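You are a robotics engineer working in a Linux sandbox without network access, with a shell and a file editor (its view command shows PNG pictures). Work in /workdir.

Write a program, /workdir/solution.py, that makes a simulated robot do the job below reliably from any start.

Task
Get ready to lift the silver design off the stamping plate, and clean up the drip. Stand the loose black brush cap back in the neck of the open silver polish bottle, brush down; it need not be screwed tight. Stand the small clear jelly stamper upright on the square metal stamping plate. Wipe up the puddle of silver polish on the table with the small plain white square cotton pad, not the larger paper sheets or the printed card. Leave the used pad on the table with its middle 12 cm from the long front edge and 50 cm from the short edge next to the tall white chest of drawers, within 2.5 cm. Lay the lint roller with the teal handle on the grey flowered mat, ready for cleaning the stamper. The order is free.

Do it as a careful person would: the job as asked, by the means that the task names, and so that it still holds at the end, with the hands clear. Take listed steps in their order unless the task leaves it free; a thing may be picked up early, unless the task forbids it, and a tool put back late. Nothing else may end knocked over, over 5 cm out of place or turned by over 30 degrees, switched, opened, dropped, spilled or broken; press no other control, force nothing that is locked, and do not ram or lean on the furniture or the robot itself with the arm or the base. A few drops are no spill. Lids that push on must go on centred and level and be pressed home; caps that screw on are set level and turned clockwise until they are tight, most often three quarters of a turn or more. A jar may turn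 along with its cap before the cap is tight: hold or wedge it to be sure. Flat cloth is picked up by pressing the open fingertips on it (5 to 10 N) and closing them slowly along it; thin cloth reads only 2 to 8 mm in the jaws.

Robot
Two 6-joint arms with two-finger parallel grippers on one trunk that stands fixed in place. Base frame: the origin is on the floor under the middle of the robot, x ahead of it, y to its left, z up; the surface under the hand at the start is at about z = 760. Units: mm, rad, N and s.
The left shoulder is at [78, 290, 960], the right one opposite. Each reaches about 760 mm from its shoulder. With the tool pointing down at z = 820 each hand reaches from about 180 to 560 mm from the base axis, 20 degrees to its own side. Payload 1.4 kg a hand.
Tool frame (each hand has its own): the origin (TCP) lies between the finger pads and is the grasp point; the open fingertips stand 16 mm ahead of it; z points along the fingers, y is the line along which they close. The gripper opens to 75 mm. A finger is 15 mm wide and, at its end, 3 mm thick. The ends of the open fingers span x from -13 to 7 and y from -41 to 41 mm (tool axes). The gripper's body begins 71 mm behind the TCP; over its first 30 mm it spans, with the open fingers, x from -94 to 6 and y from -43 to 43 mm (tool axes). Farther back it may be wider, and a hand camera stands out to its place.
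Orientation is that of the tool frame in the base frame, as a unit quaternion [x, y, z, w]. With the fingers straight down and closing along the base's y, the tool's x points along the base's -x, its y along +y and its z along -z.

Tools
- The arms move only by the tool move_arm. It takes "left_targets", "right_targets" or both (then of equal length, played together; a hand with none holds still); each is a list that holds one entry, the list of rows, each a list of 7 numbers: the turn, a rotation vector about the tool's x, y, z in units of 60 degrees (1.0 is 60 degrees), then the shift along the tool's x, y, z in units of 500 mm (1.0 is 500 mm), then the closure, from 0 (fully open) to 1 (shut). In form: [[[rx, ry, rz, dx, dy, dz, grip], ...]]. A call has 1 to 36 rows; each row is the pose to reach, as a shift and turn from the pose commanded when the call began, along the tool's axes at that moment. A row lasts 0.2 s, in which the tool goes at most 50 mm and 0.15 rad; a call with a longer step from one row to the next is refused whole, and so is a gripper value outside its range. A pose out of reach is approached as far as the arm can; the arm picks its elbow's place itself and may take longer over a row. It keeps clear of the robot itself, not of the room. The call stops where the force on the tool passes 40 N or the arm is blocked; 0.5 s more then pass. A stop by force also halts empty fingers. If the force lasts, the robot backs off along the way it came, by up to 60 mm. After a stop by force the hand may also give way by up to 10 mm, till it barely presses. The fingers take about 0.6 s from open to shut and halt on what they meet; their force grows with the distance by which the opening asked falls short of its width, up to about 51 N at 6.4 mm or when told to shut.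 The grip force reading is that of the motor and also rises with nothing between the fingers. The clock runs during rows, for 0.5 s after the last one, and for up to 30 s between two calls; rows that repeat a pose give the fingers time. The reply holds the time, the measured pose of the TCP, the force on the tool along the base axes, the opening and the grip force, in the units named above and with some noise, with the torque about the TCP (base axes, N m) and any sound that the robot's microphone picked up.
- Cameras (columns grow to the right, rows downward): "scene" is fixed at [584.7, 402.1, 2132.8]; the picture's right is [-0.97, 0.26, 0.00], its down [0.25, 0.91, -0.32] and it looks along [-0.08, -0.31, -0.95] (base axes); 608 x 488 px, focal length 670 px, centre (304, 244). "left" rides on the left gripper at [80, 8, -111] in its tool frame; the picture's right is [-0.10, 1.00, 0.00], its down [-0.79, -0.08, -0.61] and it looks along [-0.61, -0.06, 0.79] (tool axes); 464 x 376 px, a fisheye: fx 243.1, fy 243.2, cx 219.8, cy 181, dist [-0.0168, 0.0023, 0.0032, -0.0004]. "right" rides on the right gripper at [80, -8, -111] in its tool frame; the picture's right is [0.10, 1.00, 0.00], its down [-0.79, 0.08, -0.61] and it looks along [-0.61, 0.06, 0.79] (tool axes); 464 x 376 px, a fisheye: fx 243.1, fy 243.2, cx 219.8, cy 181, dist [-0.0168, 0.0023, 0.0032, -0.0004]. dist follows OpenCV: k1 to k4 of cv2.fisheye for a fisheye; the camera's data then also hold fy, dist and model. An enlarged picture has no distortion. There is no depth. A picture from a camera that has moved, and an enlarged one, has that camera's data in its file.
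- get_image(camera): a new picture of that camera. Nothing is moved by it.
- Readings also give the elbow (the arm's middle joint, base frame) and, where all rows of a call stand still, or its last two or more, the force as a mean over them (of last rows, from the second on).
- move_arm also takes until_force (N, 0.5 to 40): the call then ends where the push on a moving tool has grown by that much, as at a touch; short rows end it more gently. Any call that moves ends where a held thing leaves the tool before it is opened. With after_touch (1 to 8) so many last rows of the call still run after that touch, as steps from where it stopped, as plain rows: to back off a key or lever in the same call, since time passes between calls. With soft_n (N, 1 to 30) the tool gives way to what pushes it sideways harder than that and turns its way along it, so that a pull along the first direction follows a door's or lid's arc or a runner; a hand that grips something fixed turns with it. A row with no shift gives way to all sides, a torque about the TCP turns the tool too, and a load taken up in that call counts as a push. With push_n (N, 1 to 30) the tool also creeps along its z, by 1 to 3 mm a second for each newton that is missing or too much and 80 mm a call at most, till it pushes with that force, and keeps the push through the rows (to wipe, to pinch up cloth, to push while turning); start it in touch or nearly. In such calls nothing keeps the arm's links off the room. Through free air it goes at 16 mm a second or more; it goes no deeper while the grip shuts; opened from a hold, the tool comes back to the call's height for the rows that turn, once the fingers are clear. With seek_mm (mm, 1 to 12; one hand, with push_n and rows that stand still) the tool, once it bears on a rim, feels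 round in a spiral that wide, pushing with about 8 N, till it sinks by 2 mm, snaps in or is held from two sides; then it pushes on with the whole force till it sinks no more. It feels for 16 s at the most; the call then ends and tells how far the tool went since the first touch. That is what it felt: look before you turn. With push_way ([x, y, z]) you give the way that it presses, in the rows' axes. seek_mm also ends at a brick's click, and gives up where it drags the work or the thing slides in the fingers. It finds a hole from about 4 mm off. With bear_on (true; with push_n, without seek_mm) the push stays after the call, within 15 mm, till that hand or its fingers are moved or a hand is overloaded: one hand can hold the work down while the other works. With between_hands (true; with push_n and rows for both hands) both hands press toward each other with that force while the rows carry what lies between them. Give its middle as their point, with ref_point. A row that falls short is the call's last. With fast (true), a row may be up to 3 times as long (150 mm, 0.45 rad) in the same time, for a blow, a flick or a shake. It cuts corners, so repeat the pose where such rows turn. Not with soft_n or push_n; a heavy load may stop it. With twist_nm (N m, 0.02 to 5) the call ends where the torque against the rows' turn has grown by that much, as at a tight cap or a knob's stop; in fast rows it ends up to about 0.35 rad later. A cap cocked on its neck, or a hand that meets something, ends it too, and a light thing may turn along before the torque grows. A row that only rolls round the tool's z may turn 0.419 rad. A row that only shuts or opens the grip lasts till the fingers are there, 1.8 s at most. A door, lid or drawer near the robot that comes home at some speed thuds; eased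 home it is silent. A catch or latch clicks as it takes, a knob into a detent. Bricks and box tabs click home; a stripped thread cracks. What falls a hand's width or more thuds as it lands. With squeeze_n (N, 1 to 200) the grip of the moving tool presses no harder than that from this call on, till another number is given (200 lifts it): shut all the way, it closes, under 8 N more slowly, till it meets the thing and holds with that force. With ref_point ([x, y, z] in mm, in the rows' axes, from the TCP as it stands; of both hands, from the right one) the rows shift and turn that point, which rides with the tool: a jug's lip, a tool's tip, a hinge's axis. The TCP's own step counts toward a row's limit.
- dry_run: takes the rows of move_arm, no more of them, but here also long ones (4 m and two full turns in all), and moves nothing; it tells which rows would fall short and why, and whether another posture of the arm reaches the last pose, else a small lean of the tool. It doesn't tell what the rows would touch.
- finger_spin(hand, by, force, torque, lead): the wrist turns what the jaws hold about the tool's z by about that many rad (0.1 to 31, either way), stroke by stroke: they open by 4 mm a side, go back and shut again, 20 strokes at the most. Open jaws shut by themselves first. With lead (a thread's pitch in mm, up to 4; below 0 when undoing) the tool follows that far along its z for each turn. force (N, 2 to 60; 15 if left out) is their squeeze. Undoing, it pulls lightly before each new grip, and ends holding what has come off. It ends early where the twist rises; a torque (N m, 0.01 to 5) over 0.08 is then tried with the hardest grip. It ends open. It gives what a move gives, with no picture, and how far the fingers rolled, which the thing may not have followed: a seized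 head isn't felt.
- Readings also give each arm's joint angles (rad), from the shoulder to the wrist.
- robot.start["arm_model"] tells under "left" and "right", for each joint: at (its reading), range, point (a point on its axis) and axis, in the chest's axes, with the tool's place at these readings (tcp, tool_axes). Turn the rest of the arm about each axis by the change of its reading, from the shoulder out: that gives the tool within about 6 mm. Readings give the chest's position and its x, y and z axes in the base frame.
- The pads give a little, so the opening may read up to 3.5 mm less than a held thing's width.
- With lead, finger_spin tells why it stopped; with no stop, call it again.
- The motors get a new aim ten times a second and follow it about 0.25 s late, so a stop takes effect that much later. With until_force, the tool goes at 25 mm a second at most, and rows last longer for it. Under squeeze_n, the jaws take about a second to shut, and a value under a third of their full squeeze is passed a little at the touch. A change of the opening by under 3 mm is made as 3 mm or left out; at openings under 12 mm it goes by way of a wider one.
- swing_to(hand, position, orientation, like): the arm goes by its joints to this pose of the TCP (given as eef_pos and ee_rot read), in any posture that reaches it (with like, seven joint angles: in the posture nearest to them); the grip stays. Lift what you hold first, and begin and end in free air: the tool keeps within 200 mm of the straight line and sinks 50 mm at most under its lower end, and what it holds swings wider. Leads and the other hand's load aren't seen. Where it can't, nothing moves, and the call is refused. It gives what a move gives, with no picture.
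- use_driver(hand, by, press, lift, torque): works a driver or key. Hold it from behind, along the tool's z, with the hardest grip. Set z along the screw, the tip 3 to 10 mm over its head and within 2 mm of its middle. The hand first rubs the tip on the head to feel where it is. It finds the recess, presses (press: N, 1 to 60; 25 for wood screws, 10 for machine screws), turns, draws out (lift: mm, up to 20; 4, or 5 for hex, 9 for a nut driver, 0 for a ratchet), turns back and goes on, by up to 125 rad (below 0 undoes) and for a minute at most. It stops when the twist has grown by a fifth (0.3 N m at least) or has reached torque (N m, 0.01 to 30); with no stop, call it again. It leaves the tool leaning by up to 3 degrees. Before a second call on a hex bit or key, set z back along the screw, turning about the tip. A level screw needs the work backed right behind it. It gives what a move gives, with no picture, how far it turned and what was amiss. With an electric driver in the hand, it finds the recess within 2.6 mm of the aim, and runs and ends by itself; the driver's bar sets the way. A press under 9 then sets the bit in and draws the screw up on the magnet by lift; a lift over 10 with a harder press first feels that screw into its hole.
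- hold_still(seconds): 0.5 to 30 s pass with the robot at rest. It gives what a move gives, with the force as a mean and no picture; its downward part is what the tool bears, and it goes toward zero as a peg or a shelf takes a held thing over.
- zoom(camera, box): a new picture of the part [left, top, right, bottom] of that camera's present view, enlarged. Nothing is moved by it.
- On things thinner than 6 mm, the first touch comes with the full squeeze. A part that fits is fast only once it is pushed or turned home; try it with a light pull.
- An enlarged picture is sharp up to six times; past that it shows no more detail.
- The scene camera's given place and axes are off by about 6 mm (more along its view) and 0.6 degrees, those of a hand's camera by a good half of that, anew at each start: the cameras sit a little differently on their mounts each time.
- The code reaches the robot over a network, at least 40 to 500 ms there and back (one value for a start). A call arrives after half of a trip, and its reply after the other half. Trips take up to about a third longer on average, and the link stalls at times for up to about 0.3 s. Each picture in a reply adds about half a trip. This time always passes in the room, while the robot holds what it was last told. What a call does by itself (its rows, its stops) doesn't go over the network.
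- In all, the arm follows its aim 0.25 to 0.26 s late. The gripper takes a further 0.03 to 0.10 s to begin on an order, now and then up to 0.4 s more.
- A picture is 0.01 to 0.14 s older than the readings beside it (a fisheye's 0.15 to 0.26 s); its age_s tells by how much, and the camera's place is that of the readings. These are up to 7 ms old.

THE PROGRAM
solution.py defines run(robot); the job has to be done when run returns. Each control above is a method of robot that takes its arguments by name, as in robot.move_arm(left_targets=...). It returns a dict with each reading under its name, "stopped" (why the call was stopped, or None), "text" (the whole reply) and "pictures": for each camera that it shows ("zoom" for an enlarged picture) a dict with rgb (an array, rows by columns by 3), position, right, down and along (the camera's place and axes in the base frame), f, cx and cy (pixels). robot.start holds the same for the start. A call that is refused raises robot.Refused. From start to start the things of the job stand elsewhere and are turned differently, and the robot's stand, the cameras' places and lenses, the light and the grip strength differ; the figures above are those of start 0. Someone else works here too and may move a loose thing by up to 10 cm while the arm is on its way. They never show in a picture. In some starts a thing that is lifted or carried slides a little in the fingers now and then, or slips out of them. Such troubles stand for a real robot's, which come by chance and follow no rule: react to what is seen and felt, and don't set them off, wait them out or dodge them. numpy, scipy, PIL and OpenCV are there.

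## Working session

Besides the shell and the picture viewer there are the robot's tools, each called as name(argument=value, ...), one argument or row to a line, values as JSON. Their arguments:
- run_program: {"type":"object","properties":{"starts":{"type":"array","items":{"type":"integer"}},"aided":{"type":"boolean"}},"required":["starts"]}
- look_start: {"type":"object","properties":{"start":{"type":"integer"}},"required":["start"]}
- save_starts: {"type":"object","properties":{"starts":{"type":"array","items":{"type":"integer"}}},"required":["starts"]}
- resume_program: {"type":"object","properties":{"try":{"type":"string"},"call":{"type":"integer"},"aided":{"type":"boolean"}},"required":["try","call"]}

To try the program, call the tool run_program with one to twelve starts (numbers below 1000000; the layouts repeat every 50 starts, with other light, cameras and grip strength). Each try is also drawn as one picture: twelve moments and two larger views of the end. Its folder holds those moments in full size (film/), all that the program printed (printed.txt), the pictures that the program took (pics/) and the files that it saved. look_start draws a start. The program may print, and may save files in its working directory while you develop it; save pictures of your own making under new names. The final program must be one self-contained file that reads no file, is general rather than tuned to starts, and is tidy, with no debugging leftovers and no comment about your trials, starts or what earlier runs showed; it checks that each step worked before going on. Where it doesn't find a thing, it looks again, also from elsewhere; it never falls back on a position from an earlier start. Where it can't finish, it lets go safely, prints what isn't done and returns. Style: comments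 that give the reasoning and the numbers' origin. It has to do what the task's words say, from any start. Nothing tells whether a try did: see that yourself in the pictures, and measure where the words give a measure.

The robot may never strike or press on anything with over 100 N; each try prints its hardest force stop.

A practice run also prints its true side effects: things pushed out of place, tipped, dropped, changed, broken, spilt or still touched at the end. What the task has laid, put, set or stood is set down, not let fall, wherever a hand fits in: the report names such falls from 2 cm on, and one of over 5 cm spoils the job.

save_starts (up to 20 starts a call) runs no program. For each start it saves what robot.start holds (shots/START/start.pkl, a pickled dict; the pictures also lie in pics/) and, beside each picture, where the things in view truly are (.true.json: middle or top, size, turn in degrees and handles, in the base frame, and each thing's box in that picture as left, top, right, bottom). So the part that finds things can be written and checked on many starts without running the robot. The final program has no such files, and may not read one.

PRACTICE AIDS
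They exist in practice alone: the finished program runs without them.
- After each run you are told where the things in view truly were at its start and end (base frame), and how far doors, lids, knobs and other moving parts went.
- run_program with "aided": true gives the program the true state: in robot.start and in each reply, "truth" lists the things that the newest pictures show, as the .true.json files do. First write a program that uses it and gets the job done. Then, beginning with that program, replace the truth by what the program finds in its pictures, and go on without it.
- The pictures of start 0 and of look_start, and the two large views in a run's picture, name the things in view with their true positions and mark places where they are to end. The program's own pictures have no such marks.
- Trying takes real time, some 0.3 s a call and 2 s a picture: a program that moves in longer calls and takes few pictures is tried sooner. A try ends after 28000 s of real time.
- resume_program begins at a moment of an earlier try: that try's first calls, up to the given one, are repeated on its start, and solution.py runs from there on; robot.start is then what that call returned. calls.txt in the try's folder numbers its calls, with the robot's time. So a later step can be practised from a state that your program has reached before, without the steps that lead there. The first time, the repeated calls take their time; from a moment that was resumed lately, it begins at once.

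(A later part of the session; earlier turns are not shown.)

View /workdir/runs/059_start38/pics/000_scene.png

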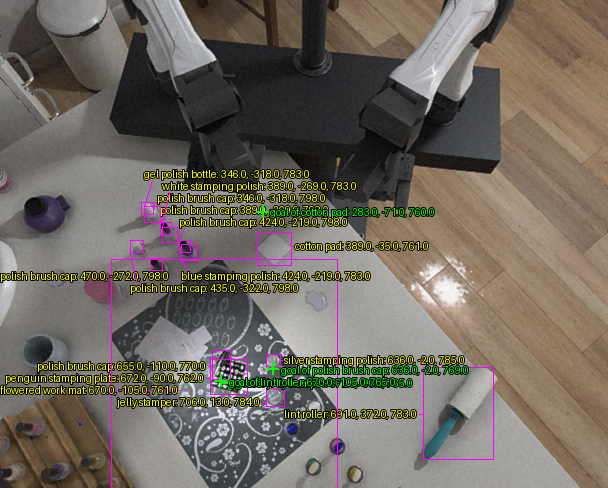

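```bash
cd /workdir && cat > t100.py <<'E'
import dev,sys,pickle,numpy as np
np.set_printoptions(precision=2,suppress=True,linewidth=160)
M=dev.load()
for run in sys.argv[1:]:
    j=M.Job(dev.Replay(run)); S=M.Survey(j.mat,j.robot_stand,{},[])
    print(run,'mat',j.mat.centre,j.mat.yaw,[a.shoulder for a in j.arms], 'stands',S.stands)
    for E in (M.CapErrand,M.StamperErrand,M.RollerErrand):
        e=E.__new__(E); e.survey=S; e.x=S[E.SHAPE]; e.obstacles=S.obstacles(without=E.SHAPE); e.targets=e.goals()
        print(E.__name__,e.x, 'goals',len(e.targets[2]))
        for arm in j.arms:
            *grips,cost=e.grips(arm); picks=M.compose(M.frame(e.x),grips)
            st=M.stretch(arm,*picks); q,sp=arm.solve(*picks)
            ok=np.isfinite(cost+st)
            cr=M.crowding(arm,*M.pick_out(picks,ok),e.OPENING,e.obstacles) if ok.any() else np.array([])
            print('  ',arm.side,'dist',np.linalg.norm(e.x[:2]-arm.shoulder[:2]).round(),'grips',np.isfinite(cost).sum(),'reach ok',ok.sum(),'best spare',sp[np.isfinite(cost)].max().round(1),'uncrowded',np.isfinite(cr).sum())
E
python t100.py 058_start38 058_start39
```

```text
058_start38 mat [539.15 401.83 761.  ] -0.014872150197805438 [array([ 254.56, -169.71,  960.  ]), array([-169.71,  254.56,  960.  ])] stands [array([493.54, 577.54]), array([433.84, 573.24]), array([426.14, 518.34])]
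CapErrand [518.34 381.64   0.43] goals 120
   right dist 611.0 grips 187 reach ok 115 best spare 95.1 uncrowded 115
   left dist 700.0 grips 187 reach ok 3 best spare 9.8 uncrowded 3
StamperErrand [482.84 510.94] goals 48
   right dist 718.0 grips 1104 reach ok 0 best spare 22.8 uncrowded 0
   left dist 701.0 grips 1104 reach ok 5 best spare 37.8 uncrowded 5
RollerErrand [222.29 759.22  -2.96] goals 1808
   right dist 929.0 grips 429 reach ok 0 best spare -301.1 uncrowded 0
   left dist 639.0 grips 429 reach ok 0 best spare -9.2 uncrowded 0
058_start39 mat [551.57 393.94 761.  ] 5.4651572260021754e-05 [array([ 254.56, -169.71,  960.  ]), array([-169.71,  254.56,  960.  ])] stands [array([503.76, 569.14]), array([444.16, 564.14]), array([436.86, 508.74])]
CapErrand [531.26 373.54   0.44] goals 120
   right dist 610.0 grips 187 reach ok 110 best spare 91.4 uncrowded 110
   left dist 711.0 grips 187 reach ok 0 best spare 0.5 uncrowded 0
StamperErrand [527.96 498.64] goals 48
   right dist 722.0 grips 1104 reach ok 0 best spare 11.1 uncrowded 0
   left dist 739.0 grips 1104 reach ok 0 best spare -1.6 uncrowded 0
RollerErrand [204.27 603.68  -0.48] goals 1728
   right dist 775.0 grips 429 reach ok 0 best spare -151.1 uncrowded 0
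   left dist 512.0 grips 423 reach ok 249 best spare 121.3 uncrowded 238
```

```bash
cd /workdir && cat > t101.py <<'E'
import dev,sys,pickle,numpy as np
np.set_printoptions(precision=2,suppress=True,linewidth=160)
M=dev.load()
rob=dev.Replay('058_start38'); arm=M.Arm(rob,'right')
print({k:(v if k!='joints' else None) for k,v in rob.start['arm_model']['right'].items()} if isinstance(rob.start['arm_model']['right'],dict) else rob.start['arm_model']['right'])
C=M.CapErrand
for pd in (30,40,50,60,70,80,90):
    pitch=np.radians([float(pd)]);roll=0*pitch
    R=M.grasp_axes(M.heading(0.0),-M.UP,pitch,roll)
    inward=np.cos(pitch)[:,None]*R[...,0]+np.sin(pitch)[:,None]*R[...,2]
    p=C.TOP+[M.CAP_LENGTH-24,0,0]+5.5*inward-R@M.FINGER[3]
    yaw=np.radians(np.arange(0,360,1.0));Q=M.turn(2,yaw)@M.turn(1,np.pi/2)
    best=None
    for r in np.arange(500,760,2.0):
        g=(M.at_height(arm.shoulder+[r,0,0],M.SEATED_Z)-Q@C.TOP,Q)
        P,RR=M.compose(g,(p,R))
        st=M.stretch(arm,P,RR,46.0)
        if np.isfinite(st).any():
            k=st.argmin();best=(r,arm.solve(P,RR)[0][k],np.degrees(yaw[k]))
    print(pd,best)
print(M.SEATED_Z,M.NECK_Z,M.CAP_LENGTH,M.BRUSH_END)
E
python t101.py; sed -n 1,251p src/e_things.py
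```

```text
{'at': [0.55152, 0.29653, 0.0, 1.40743, 1.43833, 1.56259, 0.55065], 'range': [[-2.58309, 3.01942], [-1.53589, 2.05949], [0.0, 0.0], [0.03491, 3.05433], [-1.53589, 1.53589], [0.03491, 3.10669], [-2.05949, 2.05949]], 'point': [[60.0, -300.0, -40.9], [77.0, -289.5, 0.0], [77.0, -289.5, 0.0], [142.7, -249.1, 252.5], [356.4, -117.7, 279.4], [390.0, -97.0, 205.4], [356.1, -117.5, 170.1]], 'axis': [[0.0, 0.0, 1.0], [-0.524, 0.8517, 0.0], [0.0, 0.0, 0.0], [-0.524, 0.8517, 0.0], [-0.524, 0.8517, 0.0], [-0.8517, -0.524, 0.0008], [-0.005, 0.0066, -1.0]], 'slides': [False, False, False, False, False, False, False], 'tcp': [311.5, -116.6, 39.3], 'tool_axes': [[-1.0, -0.001, 0.005], [-0.0009, 1.0, 0.0066], [-0.005, 0.0066, -1.0]]}
30 (np.float64(596.0), array([ 0.2 ,  1.19,  0.73,  1.  ,  2.05, -2.04]), np.float64(125.00000000000001))
40 (np.float64(612.0), array([ 0.23,  1.26,  0.69,  0.9 ,  2.22, -2.03]), np.float64(124.0))
50 (np.float64(622.0), array([ 0.26,  1.37,  0.6 ,  0.83,  2.39, -2.02]), np.float64(122.0))
60 (np.float64(626.0), array([-0.28,  1.46,  0.54,  0.74,  0.57,  2.04]), np.float64(239.99999999999997))
70 (np.float64(612.0), array([-0.3 ,  1.52,  0.54,  0.68,  0.38,  2.  ]), np.float64(244.0))
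80 (np.float64(594.0), array([-0.31,  1.59,  0.53,  0.63,  0.19,  1.97]), np.float64(248.0))
90 None
834.2 808.5 32.0 61.0


# ---------------------------------------------------------------- the things' shapes

def lifted(x, z):
    return np.stack([x[..., 0], x[..., 1], z + 0 * x[..., 0]], -1)


class Shape:
    """A kind of thing, known by its outline. Its place is x, y and, unless it is round, a heading.

    The least scores lie between those of the real thing and of the best look-alike on this table.
    """

    headings = ()

    def __init__(self, name, least, least_close):
        self.name, self.least, self.least_close = name, least, least_close

    def blocks(self, x):
        return []

    def fit(self, view, x, reach, edges=None):
        """The place within reach mm of x that fits a view best, and its score."""
        size = np.linalg.norm(lifted(x, MAT_Z) - view.C) / view.f[0]  # mm a pixel
        scale = np.array([1, 1, 1 / self.radius])[:len(x)]
        coarse = max(0.8, reach / 8)
        for blur, step, halvings in ((max(coarse / size, 1.2), coarse, 0), (1.3, coarse / 2, 2)):
            seen = edges or Edges(view, blur)
            x, score = search(lambda x: seen.score(self.lines(x, view.C)), x,
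                              np.minimum(reach, [99, 99, 6 * step][:len(x)]) * scale, step * scale, halvings)
            reach = 2 * step
        return x, score

    def find(self, plan, count=8, expected=None):
        """The likeliest places in a plan, with their scores, the best first.

        Where a hand has just left the thing, a fainter outline will do: the soaked pad is as dull
        as the table, and the plate's pattern shines through the stamper.
        """
        best, which = np.full_like(plan.relief, -9), np.zeros(plan.relief.shape, np.uint8)
        for index, scan in enumerate(self.scans(plan)):
            which[scan > best] = index
            best = np.maximum(best, scan)
        cue = self.cue(plan)
        if expected is not None:
            cue += self.least / 2 * (np.linalg.norm(plan.points[..., :2] - expected[:2], axis=-1) < 15)
        scores, found = best + cue, []
        for _ in range(count):
            row, column = k = np.unravel_index(scores.argmax(), scores.shape)
            cv2.circle(scores, (int(column), int(row)), int(6 / plan.step), -9.0, -1)
            start = np.append(plan.points[k][:2], self.headings[which[k]:][:1])
            x, score = self.fit(plan.view, start, 0.8, plan)
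            found.append((x, self.judge(plan, x, score + cue[k])))
        return sorted(found, key=lambda f: -f[1])

    def scans(self, plan):
        return (plan.scan(self.lines(np.array([0, 0, angle]), 1e4 * UP)) for angle in self.headings)

    def cue(self, plan):
        """A map of what speaks against a place apart from its outline; 0 where nothing does."""
        return np.zeros_like(plan.relief)

    def judge(self, plan, x, score):
        return score


class Upright(Shape):
    """A round thing that stands; its rings are (radius, z)."""

    def __init__(self, name, least, least_close, rings, tiers):
        super().__init__(name, least, least_close)
        self.rings, self.tiers = rings, tiers
        self.radius = max(radius for radius, _ in rings)

    def blocks(self, x):
        return [block(x, radius, top) for radius, top in self.tiers]

    def lines(self, x, eye):
        return [arc(lifted(x, z), UP, radius, eye) for radius, z in self.rings]

    def scans(self, plan):
        return [np.mean([plan.scan([ring]) for ring in self.lines(np.zeros(2), np.array([1.0, 0, 1e4]))], 0)]


class Stamper(Upright):
    WAIST = np.interp(np.linspace(0, 5, 21), range(6), [14.7, 14.2, 13.8, 14.2, 15.1, 15.9])[:, None]

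    def lines(self, x, eye):
        """A hand camera looks at it slantwise, and so also sees its waist."""
        waist = flanks(lifted(x, 766.0), lifted(x, 796.0), self.WAIST, eye, len(self.WAIST))
        return super().lines(x, eye) + waist * bool(eye[2] < 1500)

    def cue(self, plan):
        """Its rings are faint, but its head is milky: nothing in it is as dark as the bare mat."""
        darkest = cv2.erode(plan.blurred(plan.relief, 1.0), disc(10 / plan.step))
        return plan.overhead(np.clip(darkest, 0, 0.2), 812.0) - 0.2


class Glass(Shape):
    """The open bottle as a hand camera sees it, slantwise; arcs are (radius, z, first and last angle, points)."""

    radius = 13.75

    def __init__(self, least_close, arcs):
        super().__init__("the open bottle", None, least_close)
        self.arcs = arcs

    def lines(self, x, eye):
        return [arc(lifted(x, z), UP, radius, eye, *span) for radius, z, *span in self.arcs]


class UnderCap(Glass):
    """What the cap and the fingers leave in sight of it: arcs that face the picture's lower edge."""

    def __init__(self, view):
        super().__init__(0.29, [(5.9, 805.7, -1.1, 1.1, 9), (5.9, 798.2, -1.1, 1.1, 9), (12.1, 789.5, -1, 1, 21),
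                                (13.5, 761.7, -1, 1, 17)])
        self.down = at_height(view.R[:, 1], 0)

    def lines(self, x, eye):
        return super().lines(x, eye + 300 * self.down)


class Square(Shape):
    headings = np.radians(np.arange(0, 90, 3.0))

    def __init__(self, name, least, least_close, side, z):
        super().__init__(name, least, least_close)
        self.radius, self.z = side / 2, z

    def lines(self, x, eye):
        out = [heading(x[..., 2] + k * np.pi / 2)[..., None, :] * self.radius for k in range(5)]
        middle = lifted(x, self.z)[..., None, :]
        return [middle + out[k] + np.linspace(-0.9, 0.9, 21)[:, None] * out[k + 1] for k in range(4)]


class Plate(Square):
    def cue(self, plan):
        """A sheet's corner has two of its sides, but is plain; the plate is etched all over."""
        detail = np.abs(plan.blurred(plan.relief, 0.4) - plan.blurred(plan.relief, 1.0))
        busy = np.minimum(plan.blurred(np.minimum(detail, 0.04), 3) / 0.02, 1)
        return 0.8 * (plan.blurred(busy, 12) - 1)

    def judge(self, plan, x, score):
        """It may be as grey as the mat; still its tint differs by 2 per cent along all four sides."""
        middle, rgb = lifted(x, self.z), plan.blurred(plan.view.rgb, 0.6)
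        sides = np.array(self.lines(x, plan.view.C)) - middle
        inside, outside = (np.percentile(plan.view.sample(middle + k * sides, rgb), 25, axis=1) for k in (0.92, 1.1))
        step = np.log((inside + 12) / (outside + 12))
        step -= 0.9 * step.mean(1, keepdims=True)  # shadows and the mat's flowers make steps of brightness
        return score - 0.25 * max(1 - np.linalg.norm(step, axis=1).min() / 0.02, 0)


CAP_RADIUS, CAP_LENGTH, BRUSH_END = 8.15, 32.0, 61.0  # the last counts from the cap's top


def cap_lines(top, axis, eye):
    """The outline of the cap and its stem; axis points from its top to the brush."""
    mouth = top + CAP_LENGTH * axis
    return [*flanks(top, mouth, CAP_RADIUS, eye, 17), arc(top + 0.8 * axis, axis, 8.0, eye, 1.2, 5.08, 11),
            arc(mouth, axis, CAP_RADIUS, eye, -1.3, 1.3, 11), *flanks(mouth + 3 * axis, mouth + 16 * axis, 2.0, eye, 6)]


class LyingCap(Shape):
    """Its place is that of the middle of its body, which is black and has no pattern."""

    headings = np.radians(np.arange(0, 360, 6.0))
    radius, z = CAP_LENGTH / 2, MAT_Z + 9

    def lines(self, x, eye):
        axis = heading(x[..., 2])
        return cap_lines(lifted(x, self.z) - self.radius * axis, axis, eye)

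    def blocks(self, x):
        return [block(x, 0, self.z + CAP_RADIUS, (self.radius, CAP_RADIUS))]

    def cue(self, plan):
        dark = plan.blurred(plan.relief < -0.35, 4)
        return plan.overhead(np.minimum(dark, 0.6), self.z) - 0.6

    def judge(self, plan, x, score):
        along = plan.along(grid(lifted(x, self.z + 3), (13, 6), 1.0, x[2]).transpose(1, 0, 2))
        return score + along.mean() + 2 * np.minimum(along, 0).mean()  # its shading runs lengthwise

    def stem(self, plan, x):
        """Over 1.5 where a bright strip with two clear edges goes on from the body; elsewhere mostly under 0.7."""
        strip = grid(lifted(x, self.z) + 25 * heading(x[2]), (7, 4), 0.5, x[2]).transpose(1, 0, 2)
        edges = plan.along(strip).mean(1)
        bright = np.percentile(plan.view.sample(strip, plan.relief), 15, axis=1)
        return edges[:8].max() + edges[9:].max() + bright[4:13].max()

    def find(self, plan, count=8, expected=None):
        """Its body fits either way round, so the stem decides."""
        found = [(way, score + 0.1 * self.stem(plan, way))
                 for x, score in super().find(plan, count, expected) for way in (x, x + [0, 0, np.pi])]
        return sorted(found, key=lambda f: -f[1])


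class Roller(Shape):
    """Its heading points from the handle to the roll; its place is where the two meet."""

    radius, z = 106.5, TABLE_Z + 23
    ROLL_RADIUS, ROLL_END = 23.0, 103.0
    HANDLE = ((-104, 7.0), (-88, 11.0), (-60, 10.4), (-14, 7.6))  # place along it, radius

    def lines(self, x, eye):
        middle, axis = lifted(x, self.z), heading(x[..., 2])
        side = unit(np.cross(axis, eye - middle))[..., None, :]
        places = np.linspace(-104, -14, 25)[:, None]
        spine = middle[..., None, :] + places * axis[..., None, :]
        radii = np.interp(places, *zip(*self.HANDLE))
        ends = [middle + s * axis for s in (2.0, self.ROLL_END)]
        return [spine + radii * side, spine - radii * side, arc(middle - 106 * axis, axis, 5.5, eye, 1.6, 4.7, 5),
                *flanks(*ends, self.ROLL_RADIUS, eye, 13),
                *(arc(end, axis, self.ROLL_RADIUS, eye, -1.3, 1.3, 15) for end in ends)]

    def blocks(self, x):
        return [block(x, 0, self.z + 23, (56, self.ROLL_RADIUS), 50), block(x, 0, self.z + 11, (53, 11), -53)]

    def find(self, plan, count=8, expected=None):
        """Tries each long teal patch as the handle, either way round."""
        hue, saturation, _ = cv2.split(cv2.cvtColor(cv2.GaussianBlur(plan.view.rgb, (0, 0), 1), cv2.COLOR_RGB2HSV))
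        teal = plan.overhead(np.uint8((np.abs(hue - 94.0) < 14) & (saturation > 75)), self.z)
        labels, count = ndimage.label(broad(teal, 3 / plan.step))
        found = []
        for label in range(1, count + 1):
            xy = plan.points[labels == label][:, :2]
            _, spread, (along, _) = np.linalg.svd(xy - xy.mean(0), full_matrices=False)
            length, width = np.sqrt(12 / len(xy)) * spread
            if 70 < length < 135 and 12 < width < 32:
                for axis in (along, -along):
                    start = xy.mean(0) + axis * ((xy - xy.mean(0)) @ axis).min() + self.radius * axis
                    found.append(self.fit(plan.view, np.append(start, np.arctan2(axis[1], axis[0])), 8))
        return sorted(found, key=lambda f: -f[1])


NECK_Z, SEATED_Z = 808.5, 834.2  # the bottle's rim, and the top of the cap in its place
STRAIGHT = 6.0  # the cap's top is nearer than this to the bottle's axis only in its place
RIM, BODY = [(4.125, NECK_Z), (5.625, NECK_Z)], [(12.75, 787), (13.75, 762.25)]
# The rim, the thread, the lower end of the bore, the polish, the shoulder and the foot.
NECK = Glass(0.33, RIM + [(5.9, 805.7, -2.2, 2.2, 24), (4.0, 797.4, 1.9, 4.4, 14), (12.1, 789.5),
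                          (13.6, 791.5, 1.4, 4.9, 19), (13.5, 761.7, -1.2, 1.2, 17)])
BOTTLE = Upright("the open bottle", 0.42, 0.3, RIM + BODY, [(14, 795), (7, NECK_Z)])
CAPPED = Upright("the capped bottle", 0.42, 0.3, [(8.0, SEATED_Z - 0.8)] + BODY, [(14, 795), (8.2, SEATED_Z)])
STAMPER = Stamper("the stamper", 0.22, 0.23, [(14.9, 761.5), (16.7, 799.5), (16.6, 804.25), (13.1, 816)], [(17, 819)])
NAIL_STAND = Upright("a nail stand", 0.42, 0.3, [(15.85, 762), (11.25, 762)], [(17, 796)])
PLATE = Plate("the plate", 0.28, 0.18, 59.4, MAT_Z + 1)
PAD = Square("the cotton pad", 0.6, 0.12, 55, TABLE_Z + 2)
CAP = LyingCap("the brush cap", 0.68, 0.25)
ROLLER = Roller("the lint roller", 0.55, 0.25)
```

save_starts(
  starts=[38,39,40,41,42,43,44,45,46,47,48,49],
)

```text
shots/38: start.pkl, pics/000_scene.true.json, pics/000_right.true.json, pics/000_left.true.json
shots/39: start.pkl, pics/000_scene.true.json, pics/000_right.true.json, pics/000_left.true.json
shots/40: start.pkl, pics/000_scene.true.json, pics/000_right.true.json, pics/000_left.true.json
shots/41: start.pkl, pics/000_scene.true.json, pics/000_right.true.json, pics/000_left.true.json
shots/42: start.pkl, pics/000_scene.true.json, pics/000_right.true.json, pics/000_left.true.json
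shots/43: start.pkl, pics/000_scene.true.json, pics/000_right.true.json, pics/000_left.true.json
shots/44: start.pkl, pics/000_scene.true.json, pics/000_right.true.json, pics/000_left.true.json
shots/45: start.pkl, pics/000_scene.true.json, pics/000_right.true.json, pics/000_left.true.json
shots/46: start.pkl, pics/000_scene.true.json, pics/000_right.true.json, pics/000_left.true.json
shots/47: start.pkl, pics/000_scene.true.json, pics/000_right.true.json, pics/000_left.true.json
shots/48: start.pkl, pics/000_scene.true.json, pics/000_right.true.json, pics/000_left.true.json
shots/49: start.pkl, pics/000_scene.true.json, pics/000_right.true.json, pics/000_left.true.json
```

```bash
cd /workdir && cat > t102.py <<'E'
import json,numpy as np
from PIL import Image
W=Image.new('RGB',(4*456,3*366))
for k,s in enumerate(range(38,50)):
    T=json.load(open(f'shots/{s}/pics/000_scene.true.json'))
    T=T if isinstance(T,list) else T.get('things',T)
    if k==0: print(T[0])
    d={}
    for o in T:
        n=o['name']
        if n=='polish brush cap' and o.get('tilt',0)<30: continue
        d[n]=o
    def f(n):
        o=d.get(n)
        if not o: return n[:5]+' -'
        p=o.get('middle',o.get('top'))
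        r=[np.hypot(p[0]-60,p[1]-y) for y in (-300,300)]
        return '%s (%d,%d,%d° r%d l%d)'%(n[:5],p[0],p[1],o.get('turn',0),*r)
    print(s,*[f(n) for n in ('flowered work mat','silver stamping polish','polish brush cap','jelly stamper','lint roller','cotton pad')])
    W.paste(Image.open(f'shots/{s}/pics/000_scene.png').resize((456,366)),(k%4*456,k//4*366))
W.save('v/b.png')
E
python t102.py
```

```text
{'name': 'polish brush cap', 'centre': [655.0, -110.0, 770.0], 'size': [16.0, 16.0, 61.0], 'yaw': -13.0, 'tilt': 90, 'foot_top_z': [762.0, 778.0], 'box': [212, 350, 230, 379]}Traceback (most recent call last):
  File "/workdir/t102.py", line 19, in <module>
    print(s,*[f(n) for n in ('flowered work mat','silver stamping polish','polish brush cap','jelly stamper','lint roller','cotton pad')])
              ~^^^
  File "/workdir/t102.py", line 17, in f
    r=[np.hypot(p[0]-60,p[1]-y) for y in (-300,300)]
                ~^^^
TypeError: 'NoneType' object is not subscriptable
```

View /workdir/v/b.png

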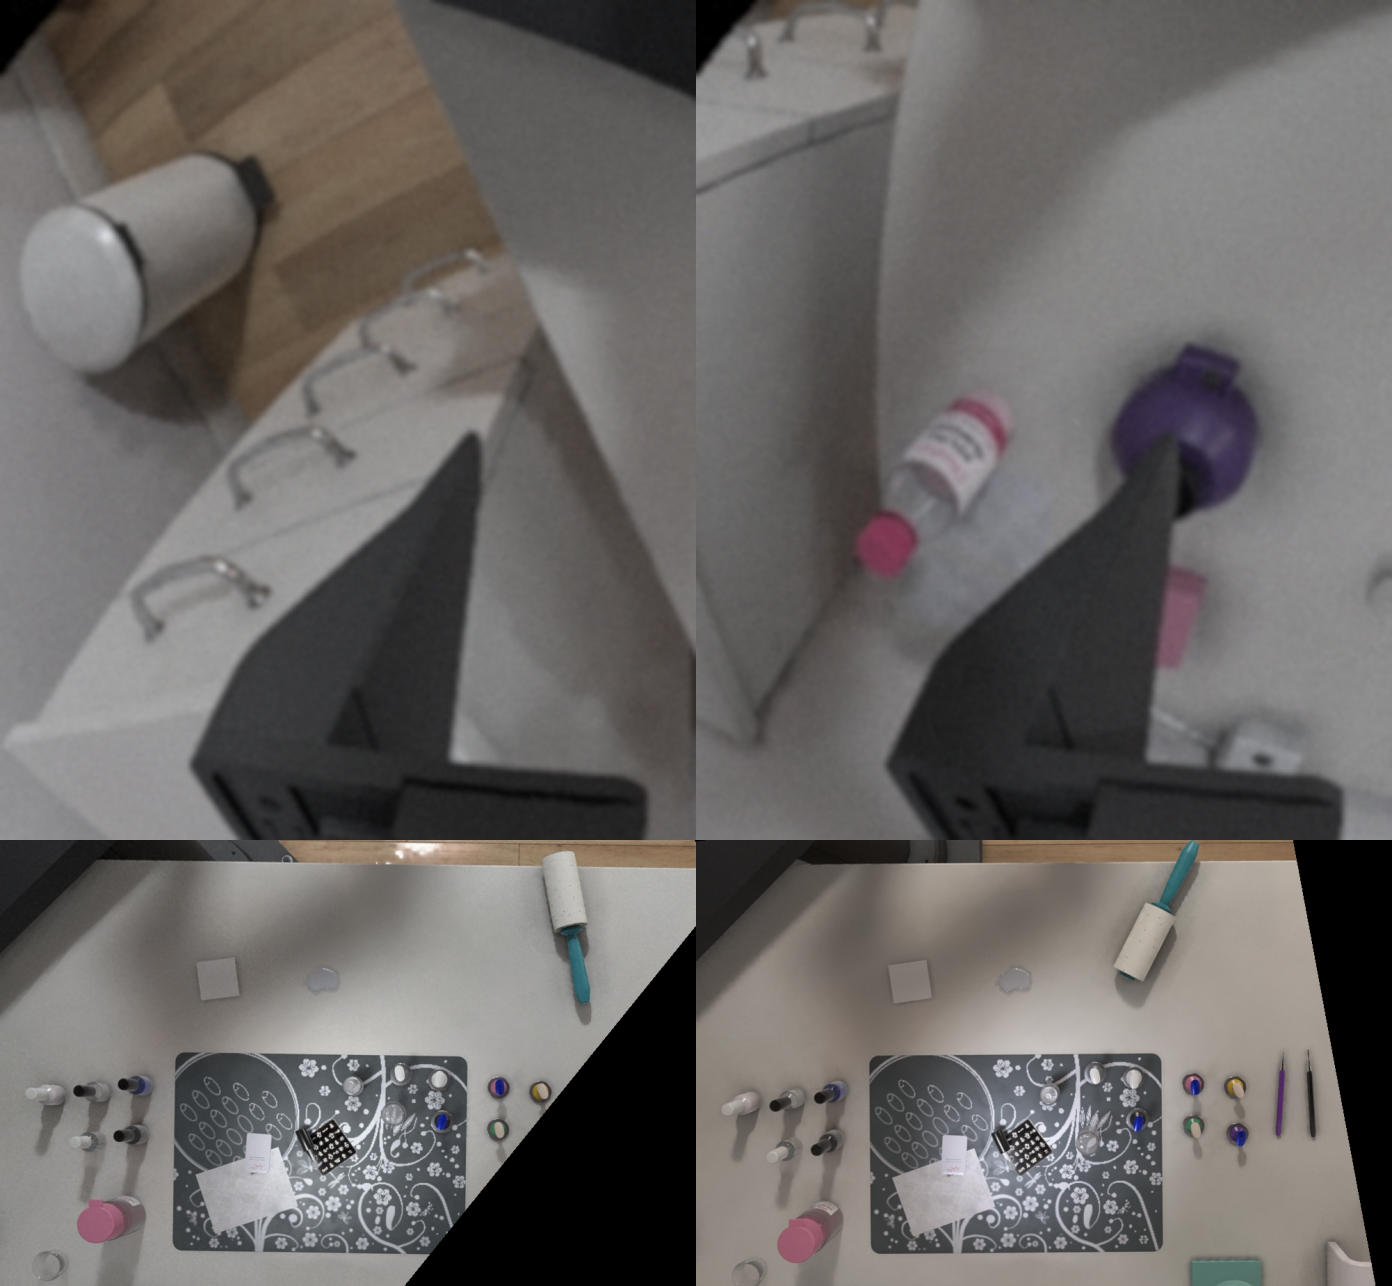

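```bash
cd /workdir && sed -i "s/o.get('middle',o.get('top'))/o.get('centre',o.get('top'))/; s/o.get('turn',0)/o.get('yaw',0)/; /if k==0: print/d" t102.py && python t102.py
```

```text
38 flowe (670,-105,-135° r640 l732) silve (636,-2,70° r648 l650) polis (655,-110,-13° r624 l722) jelly (706,13,-173° r717 l706) lint  (691,372,146° r921 l635) cotto (389,-35,0° r422 l469)
39 flowe (670,-105,-135° r640 l732) silve (643,-7,62° r652 l658) polis (655,-110,-13° r624 l722) jelly (728,-13,-117° r727 l737) lint  (573,288,-72° r780 l513) cotto (389,-35,0° r422 l469)
40 flowe (648,100,-90° r711 l621) silve (561,90,70° r634 l543) polis (641,85,32° r696 l619) jelly (636,201,-14° r763 l584) lint  (309,491,29° r829 l313) cotto (400,-50,0° r422 l487)
41 flowe (548,50,-90° r600 l548) silve (472,88,-4° r565 l463) polis (541,35,32° r586 l549) jelly (660,125,-179° r735 l625) lint  (369,380,-78° r746 l319) cotto (300,-100,0° r312 l466)
42 flowe (648,50,-90° r684 l638) silve (563,-79,-176° r549 l629) polis (641,35,32° r670 l638) jelly (717,155,24° r799 l672) lint  (382,225,67° r615 l330) cotto (400,-100,0° r394 l524)
43 flowe (648,100,-90° r711 l621) silve (557,134,-91° r659 l523) polis (641,85,32° r696 l619) jelly (664,229,-1° r802 l608) lint  (345,368,-2° r726 l293) cotto (400,-50,0° r422 l487)
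44 flowe (598,0,-90° r615 l615) silve (518,-13,-7° r540 l554) polis (591,-15,32° r602 l617) jelly (635,89,-123° r694 l612) lint  (296,282,-136° r628 l236) cotto (350,-150,0° r326 l535)
45 flowe (648,0,-90° r660 l660) silve (548,2,72° r573 l571) polis (641,-15,32° r647 l660) jelly (724,164,-50° r810 l677) lint  (271,268,-87° r605 l213) cotto (400,-150,0° r371 l564)
46 flowe (548,50,-90° r600 l548) silve (448,45,73° r519 l464) polis (541,36,32° r586 l548) jelly (595,162,112° r706 l552) lint  (298,400,34° r739 l258) cotto (300,-100,0° r312 l466)
47 flowe (548,50,-90° r600 l548) silve (437,-82,-158° r435 l536) polis (541,36,32° r586 l548) jelly (673,181,1° r779 l624) lint  (367,406,-84° r769 l324) cotto (300,-100,0° r312 l466)
48 flowe (598,50,-90° r641 l593) silve (513,-80,0° r503 l591) polis (591,35,32° r627 l593) jelly (692,242,-166° r832 l634) lint  (283,231,169° r575 l233) cotto (350,-100,0° r352 l494)
49 flowe (598,100,-90° r670 l573) silve (520,116,53° r620 l495) polis (591,85,32° r655 l572) jelly (719,210,-82° r833 l665) lint  (275,304,33° r641 l215) cotto (350,-50,0° r382 l454)
```

View /workdir/v/b.png

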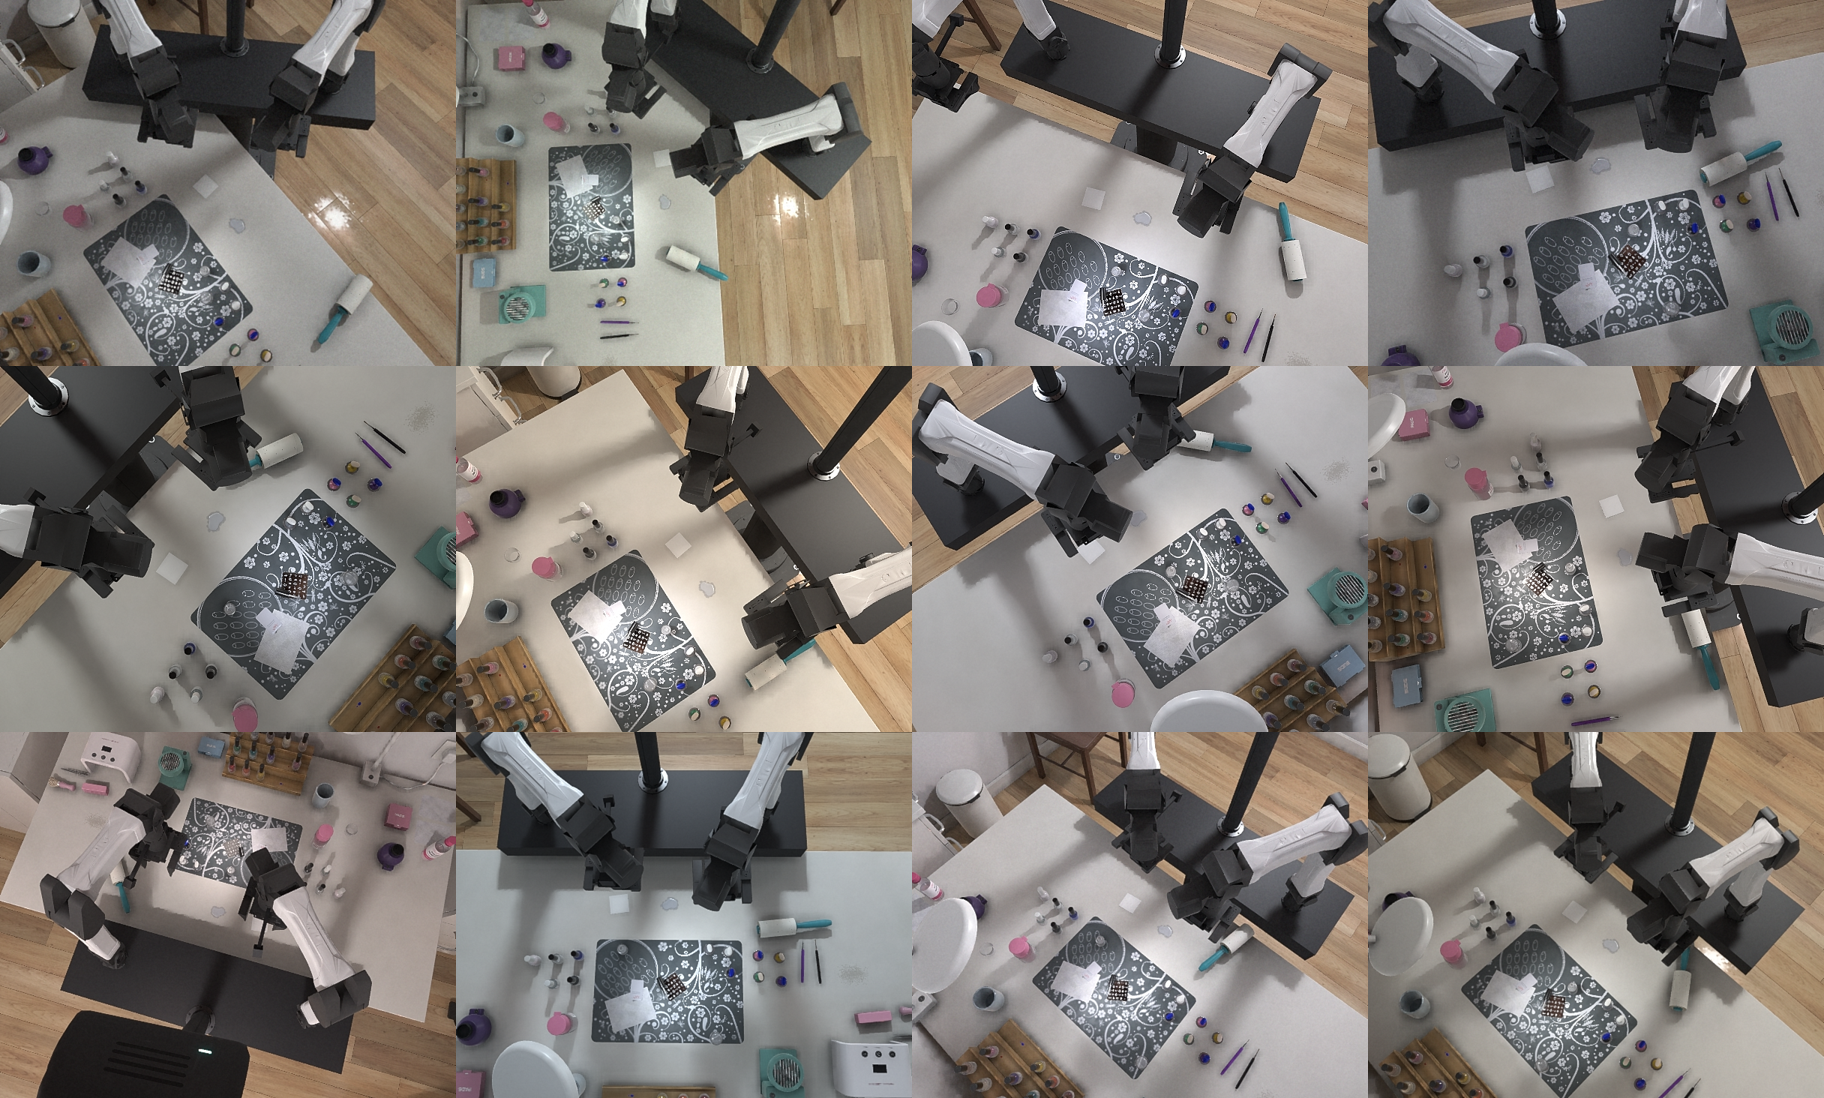

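```bash
cd /workdir && cp -r src src_058 && grep -n "class Mat" -A95 src/b_outline.py src/a_core.py | cut -d- -f3- | head -130; sed -n 40,75p runs/058_start38/log.txt | cut -c1-150
```

```text
src/a_core.py:216:class Mat:
    """The flowered mat: a sharp top view of it is the map by which the hands find their place."""

    STEP = 0.4

    def __init__(self, scene, near):
        self.scene, self.centre, self._rays = scene, near, {}
        self.refresh(trust=1.0)

    def outline(self, margin=0.0):
        return corners(self.centre, MAT_HALF + margin, self.yaw)

    def local(self, points):
        return ((points - self.centre) @ turn(2, self.yaw))[..., :2]

    def refresh(self, trust=1e4):
        """Finds the mat and maps it. Only the first time may that move the scene camera's place."""
        self.centre, self.yaw = find_mat(self.scene.picture(), self.centre, 30)
        self._fit_edges(self.scene.cover(self.outline(30), self.STEP), trust)
        self.points = grid(self.centre, MAT_HALF + 25, self.STEP, self.yaw)
        self.rgb = mosaic(self.views, self.points)
        self.grey = grey(self.rgb)
        seen = ndimage.minimum_filter(self.grey, 9) > 0
        self._soft = cv2.GaussianBlur(self.grey, (0, 0), 1.2) * seen

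    def _fit_edges(self, views, trust):
        """Four straight edges of known length fix the camera's height and lean over the table."""
        given, centre, yaw = self.scene.view, self.centre, self.yaw
        v = np.zeros(9)

        def errors(v, edges):
            camera, R = given.nudged(v), turn(2, yaw + v[8])
            off = [((camera.hit(uv, MAT_Z) - centre - [v[6], v[7], 0]) @ R)[:, axis] - place
                   for axis, place, uv in edges]
            return np.concatenate(off + [trust * v[:3] / 0.06, trust * v[3:6] / 50])

        for reach in (12, 3, 1.5):
            edges, camera = [], given.nudged(v)
            self.views = [view.placed(camera.C, camera.R) for view in views]
            for axis, side in ((0, 1), (0, -1), (1, 1), (1, -1)):
                along = np.arange(20 - MAT_HALF[1 - axis], MAT_HALF[1 - axis] - 20, 3.0)
                out = side * turn(2, self.yaw)[:, axis]
                line = self.centre + MAT_HALF[axis] * out + along[:, None] * turn(2, self.yaw)[:, 1 - axis]
                shade = grey(mosaic(self.views, line[:, None] + np.arange(-reach, reach, 0.2)[:, None] * out))
                k, rise = peak(ndimage.gaussian_filter1d(shade, 2, axis=1, order=1))
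                good = (rise > 2) & (shade.min(1) > 0)
                found = line + (0.2 * k - reach)[:, None] * out
                edges.append((axis, side * MAT_HALF[axis], camera.pixels(found[good])))
            fit = least_squares(errors, v, args=(edges,), loss="cauchy", f_scale=reach / 10,
                                x_scale=[0.001] * 3 + [1] * 5 + [0.001])
            v = fit.x
            self.centre, self.yaw = centre + [v[6], v[7], 0], yaw + v[8]
        if (np.abs(fit.fun) < 0.3).sum() < 150:
            raise Trouble("the mat's edges are not clear")
        self.scene.view = camera = given.nudged(v)
        self.views = [view.placed(camera.C, camera.R) for view in views]

    def _expected(self, view):
        """The map as a camera would see it, and where it is known."""
        key = (*view.f, *view.centre)
        if key not in self._rays:
            u, v = ((np.arange(2 * n) + 0.5) / 2 - 0.5 for n in view.size)
            self._rays[key] = (view.rays(np.stack(np.meshgrid(u, v), -1)) @ view.R).astype(np.float32)
        d = self._rays[key] @ (view.R.T @ turn(2, self.yaw)).astype(np.float32)
        start = self.local(view.C) - self.local(self.points[0, 0])
        place = (start + d[..., :2] * ((MAT_Z - view.C[2]) / np.minimum(d[..., 2:], -1e-3))) / self.STEP
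        image = cv2.remap(self._soft, place[..., ::-1].astype(np.float32), None, cv2.INTER_LINEAR)
        image, known = (cv2.resize(a, tuple(view.size), interpolation=cv2.INTER_AREA)
                        for a in (image, np.float32(image > 0)))
        return image, known > 0.99

    def _matches(self, view, shade, reach, half):
        """Map points and the pixels at which the patches round them are really seen."""
        expected, known = self._expected(view)
        known = ndimage.minimum_filter(known, 2 * half + 1, mode="constant")
        padded = cv2.copyMakeBorder(shade, *[reach] * 4, cv2.BORDER_REPLICATE)
        pairs = []
        for y, x in np.argwhere(known[::half, ::half]) * half:
            patch = expected[y - half:y + half + 1, x - half:x + half + 1]
            if patch.std() < 8:
                continue
            window = padded[y - half:y + half + 1 + 2 * reach, x - half:x + half + 1 + 2 * reach]
            fit = cv2.matchTemplate(window, patch, cv2.TM_CCOEFF_NORMED)
            _, best, _, (i, j) = cv2.minMaxLoc(fit)
            if best > 0.65 and 0 < min(i, j) and max(i, j) < 2 * reach:
                pairs.append((x, y, x + peak(fit[j])[0] - reach, y + peak(fit[:, i])[0] - reach))
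        pairs = np.array(pairs, float).reshape(-1, 4)
        return view.hit(pairs[:, :2], MAT_Z), pairs[:, 2:]

    def locate(self, view, reach):
        """A hand camera's true place, searched within reach pixels; None if the match is poor."""
        shade, v = grey(view.rgb), np.zeros(6)

        def errors(v, points, seen):
            return np.concatenate([(view.nudged(v).pixels(points) - seen).ravel(), v[:3] * 2, v[3:] / 30])

[191]    fit the cotton pad moved [0.2 0.9] [0.8] score 0.69 reach 3 camz 885
[195]    fit the cotton pad moved [0.2 0.5] [0.3] score 0.69 reach 10 camz 887
[195]    fit the cotton pad moved [0.1 0.5] [0.2] score 0.69 reach 3 camz 887
[199]    fit the cotton pad moved [0.3 0.2] [0.] score 0.67 reach 10 camz 888
[199]    fit the cotton pad moved [0.4 0.2] [0.2] score 0.68 reach 3 camz 888
[199]   slid, pad off [3.1 3.8] hand off pad [1.3 0.1 3.9] F [7.8, -1.0, 4.5]
[204]    fit the cotton pad moved [0. 2.] [2.6] score 0.54 reach 10 camz 893
[204]    fit the cotton pad moved [0.1 2. ] [2.7] score 0.54 reach 3 camz 893
[204]   slid, pad off [ 2.8 15. ] hand off pad [ 1.2 -1.9  6.4] F [5.2, 0.5, 5.4]
[207]    no locate at [228.8 144.2 784.5]
[208]    fit the cotton pad moved [-1.1 -0.3] [1.3] score 0.61 reach 10 camz 894
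[208]    fit the cotton pad moved [-1.1 -0.2] [1.] score 0.61 reach 3 camz 894
[211]    no locate at [229.7 144.5 783.8]
[212]    fit the cotton pad moved [-0.8  0. ] [0.3] score 0.63 reach 10 camz 894
[212]    fit the cotton pad moved [-0.8  0. ] [0.4] score 0.63 reach 3 camz 894
[215]    no locate at [232.8 145.9 783.4]
[216]    fit the cotton pad moved [-0.9  0. ] [0.7] score 0.61 reach 10 camz 894
[216]    fit the cotton pad moved [-1.  -0.1] [0.4] score 0.62 reach 3 camz 894
[219]    no locate at [242.6 144.2 783.5]
[220]    fit the cotton pad moved [ 0.  -0.3] [0.] score 0.61 reach 10 camz 892
[220]    fit the cotton pad moved [ 0.  -0.4] [0.2] score 0.61 reach 3 camz 892
[220]   slid, pad off [ 0.4 -4.3] hand off pad [ 4.1 -1.2  6. ] F [-3.6, 7.2, 3.4]
[222]   jaws 32 31.6
[226]    no locate at [238.1 145.6 797.7]
[227]    fit the cotton pad moved [2.9 2.7] [0.4] score 0.44 reach 5 camz 893
[227]    fit the cotton pad moved [1.2 0.6] [1.6] score 0.48 reach 10 camz 907
[227]   clings False lift [-1.2  0.4 14.8]
[248] SURVEY open bottle [-96.5  49.3] | plate [-8.6 11.7 35.6] | brush cap [-20.7 -20.2  24.4] | stamper [-56.4 109.2] | lint roller [-316.8  357.4 -
[248] PADSLIDE left cost 4.7 [[225.2 167.4  12. ]
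 [227.  291.4  12. ]
 [310.5 290.2   5. ]
 [241.1  29.2  35. ]
 [238.1 149.7   6. ]]
[252]    no locate at [241.9 143.4 840.1]
[253]    fit the cotton pad moved [-0.8  0.2] [-0.4] score 0.88 reach 3 camz 945
[253]    fit the cotton pad moved [-0.8  0.2] [-0.4] score 0.88 reach 12 camz 945
```

```bash
cd /workdir && grep -v "fit the\|no locate" runs/058_start38/log.txt | sed -n 32,90p | cut -c1-130 | grep -v SURVEY; for s in 39 88 89 138 139; do echo == $s; grep -c PADSLIDE runs/058_start$s/log.txt; grep "wipe\|leave" runs/058_start$s/printed.txt; done; cat t91.py
```

```text
[248] PADSLIDE left cost 4.7 [[225.2 167.4  12. ]
 [227.  291.4  12. ]
 [310.5 290.2   5. ]
 [241.1  29.2  35. ]
 [238.1 149.7   6. ]]
[256]   approach z 800 [ 2.6 -0.2  4.1] 0.6deg
[260]   approach z 782 [-1.1 -0.5  1. ] 0.7deg
[261]   pressed [-1.1 -0.5  5. ]
[269]   slid, pad off [ 6.7 -2.4] hand off pad [-2.8  1.8  5.5] F [1.3, -5.7, 6.1]
[281]   slid, pad off [0.6 7.6] hand off pad [0.7 1.8 4.9] F [-5.6, 3.2, 3.4]
[297]   slid, pad off [2.5 0.8] hand off pad [ 0.7 -0.6  3.1] F [5.1, -0.4, 4.4]
[304]   jaws 32 31.9
[310]   clings True lift [-5.8  2.  30.8]
[313]   jaws 50 49.9
[318]   clings True lift [-4.1  0.8 22.6]
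[321]   jaws 75.0 74.8
[326]   clings True lift [-2.1  0.9 27.2]
[332] Could not wipe up the puddle this time: the cotton pad is not where it was
[348] PADSLIDE left cost 3.0 [[238.1 149.7   6. ]]
[356]   approach z 800 [ 1.8 -3.3  9.3] 1.6deg
[360] Could not leave the pad at its place this time: the cotton pad is not where it was
[376] PADSLIDE left cost 3.1 [[238.1 149.7   6. ]]
[384]   approach z 800 [ 4.1 -2.5  9.9] 0.7deg
[388] Could not leave the pad at its place this time: the cotton pad is not where it was
[404] Could not stand the brush cap in the bottle this time: neither arm can take the brush cap to its place
[420] Could not stand the brush cap in the bottle this time: neither arm can take the brush cap to its place
[436] Could not stand the stamper on the plate this time: neither arm can take the stamper to its place
[452] Could not stand the stamper on the plate this time: neither arm can take the stamper to its place
[468] Could not lay the lint roller on the mat this time: neither arm can take the lint roller to its place
[484] Could not lay the lint roller on the mat this time: neither arm can take the lint roller to its place
[500] PADSLIDE left cost 3.0 [[238.1 149.7   6. ]]
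[508]   approach z 800 [ 5.1 -3.3 14.9] 0.6deg
[512]   approach z 782 [ 0.3 -2.3  3. ] 0.8deg
[513]   pressed [ 0.1 -1.3  6.5]
[521]   slid, pad off [1.4 0.3] hand off pad [1.3 3.4 5.9] F [-0.2, -5.8, 6.1]
[523]   jaws 32 31.9
[529]   clings False lift [-3.7  0.6 26.3]
[550] Could not stand the brush cap in the bottle this time: neither arm can take the brush cap to its place
[566] Could not stand the brush cap in the bottle this time: neither arm can take the brush cap to its place
[582] Could not stand the stamper on the plate this time: neither arm can take the stamper to its place
[598] Could not stand the stamper on the plate this time: neither arm can take the stamper to its place
[614] Could not lay the lint roller on the mat this time: neither arm can take the lint roller to its place
[630] Could not lay the lint roller on the mat this time: neither arm can take the lint roller to its place
== 39
2
== 88
2
== 89
1
== 138
6
Could not wipe up the puddle this time: the right arm was stopped: out of reach
Could not leave the pad at its place this time: the cotton pad is not where it was
Could not leave the pad at its place this time: the cotton pad is not where it was
Could not leave the pad at its place this time: the cotton pad is not where it was
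== 139
2
"the wiped place in the last survey of runs"
import dev,sys,numpy as np,cv2
from PIL import Image
M=dev.load();ims=[]
for run in sys.argv[1:]:
    V=dev.views(run,M);mat=[v for v in V if v.tag=='mat'][0].extra['centre'];w=[v for v in V if v.tag=='wideplan'][-1]
    P=M.grid(M.at_height(mat+[-255,-95,0],760),(70,200),.6);im=w.sample(P).astype(float);im=np.clip((im/np.median(im,(0,1))-1)*330+150,0,255).astype(np.uint8)
    cv2.putText(im,run,(2,12),0,.45,(255,0,0));ims.append(im)
while len(ims)%2: ims.append(0*ims[0])
Image.fromarray(np.vstack([np.hstack(ims[i:i+2]) for i in range(0,len(ims),2)])).save('v/b.png')
```

```bash
cd /workdir && cat > t103.py <<'E'
"wide plans of each survey in which the pad moved, with the puddles found"
import dev,sys,numpy as np,cv2
from PIL import Image
M=dev.load();rows=[]
for run in sys.argv[1:]:
    V=dev.views(run,M);mat=[v for v in V if v.tag=='mat'][0].extra['centre'];W=[v for v in V if v.tag=='wideplan']
    P=M.grid(M.at_height(mat+[-255,-130,0],760),(110,230),1.0);ims=[];last=None
    for w in W:
        im=w.sample(P).astype(float)
        g=cv2.GaussianBlur(im,(0,0),2)
        if last is None or np.abs(g-last).max()>12: ims.append(np.clip((im/np.median(im,(0,1))-1)*250+150,0,255).astype(np.uint8))
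        last=g
    ims=(ims+[0*ims[0]]*3)[:3];r=np.hstack(ims);cv2.putText(r,run,(2,12),0,.45,(255,0,0));rows.append(r)
Image.fromarray(np.vstack(rows)).save('v/b.png')
E
python t103.py 058_start38 058_start39 058_start88 058_start138 058_start139
```

```text
(no output)
```

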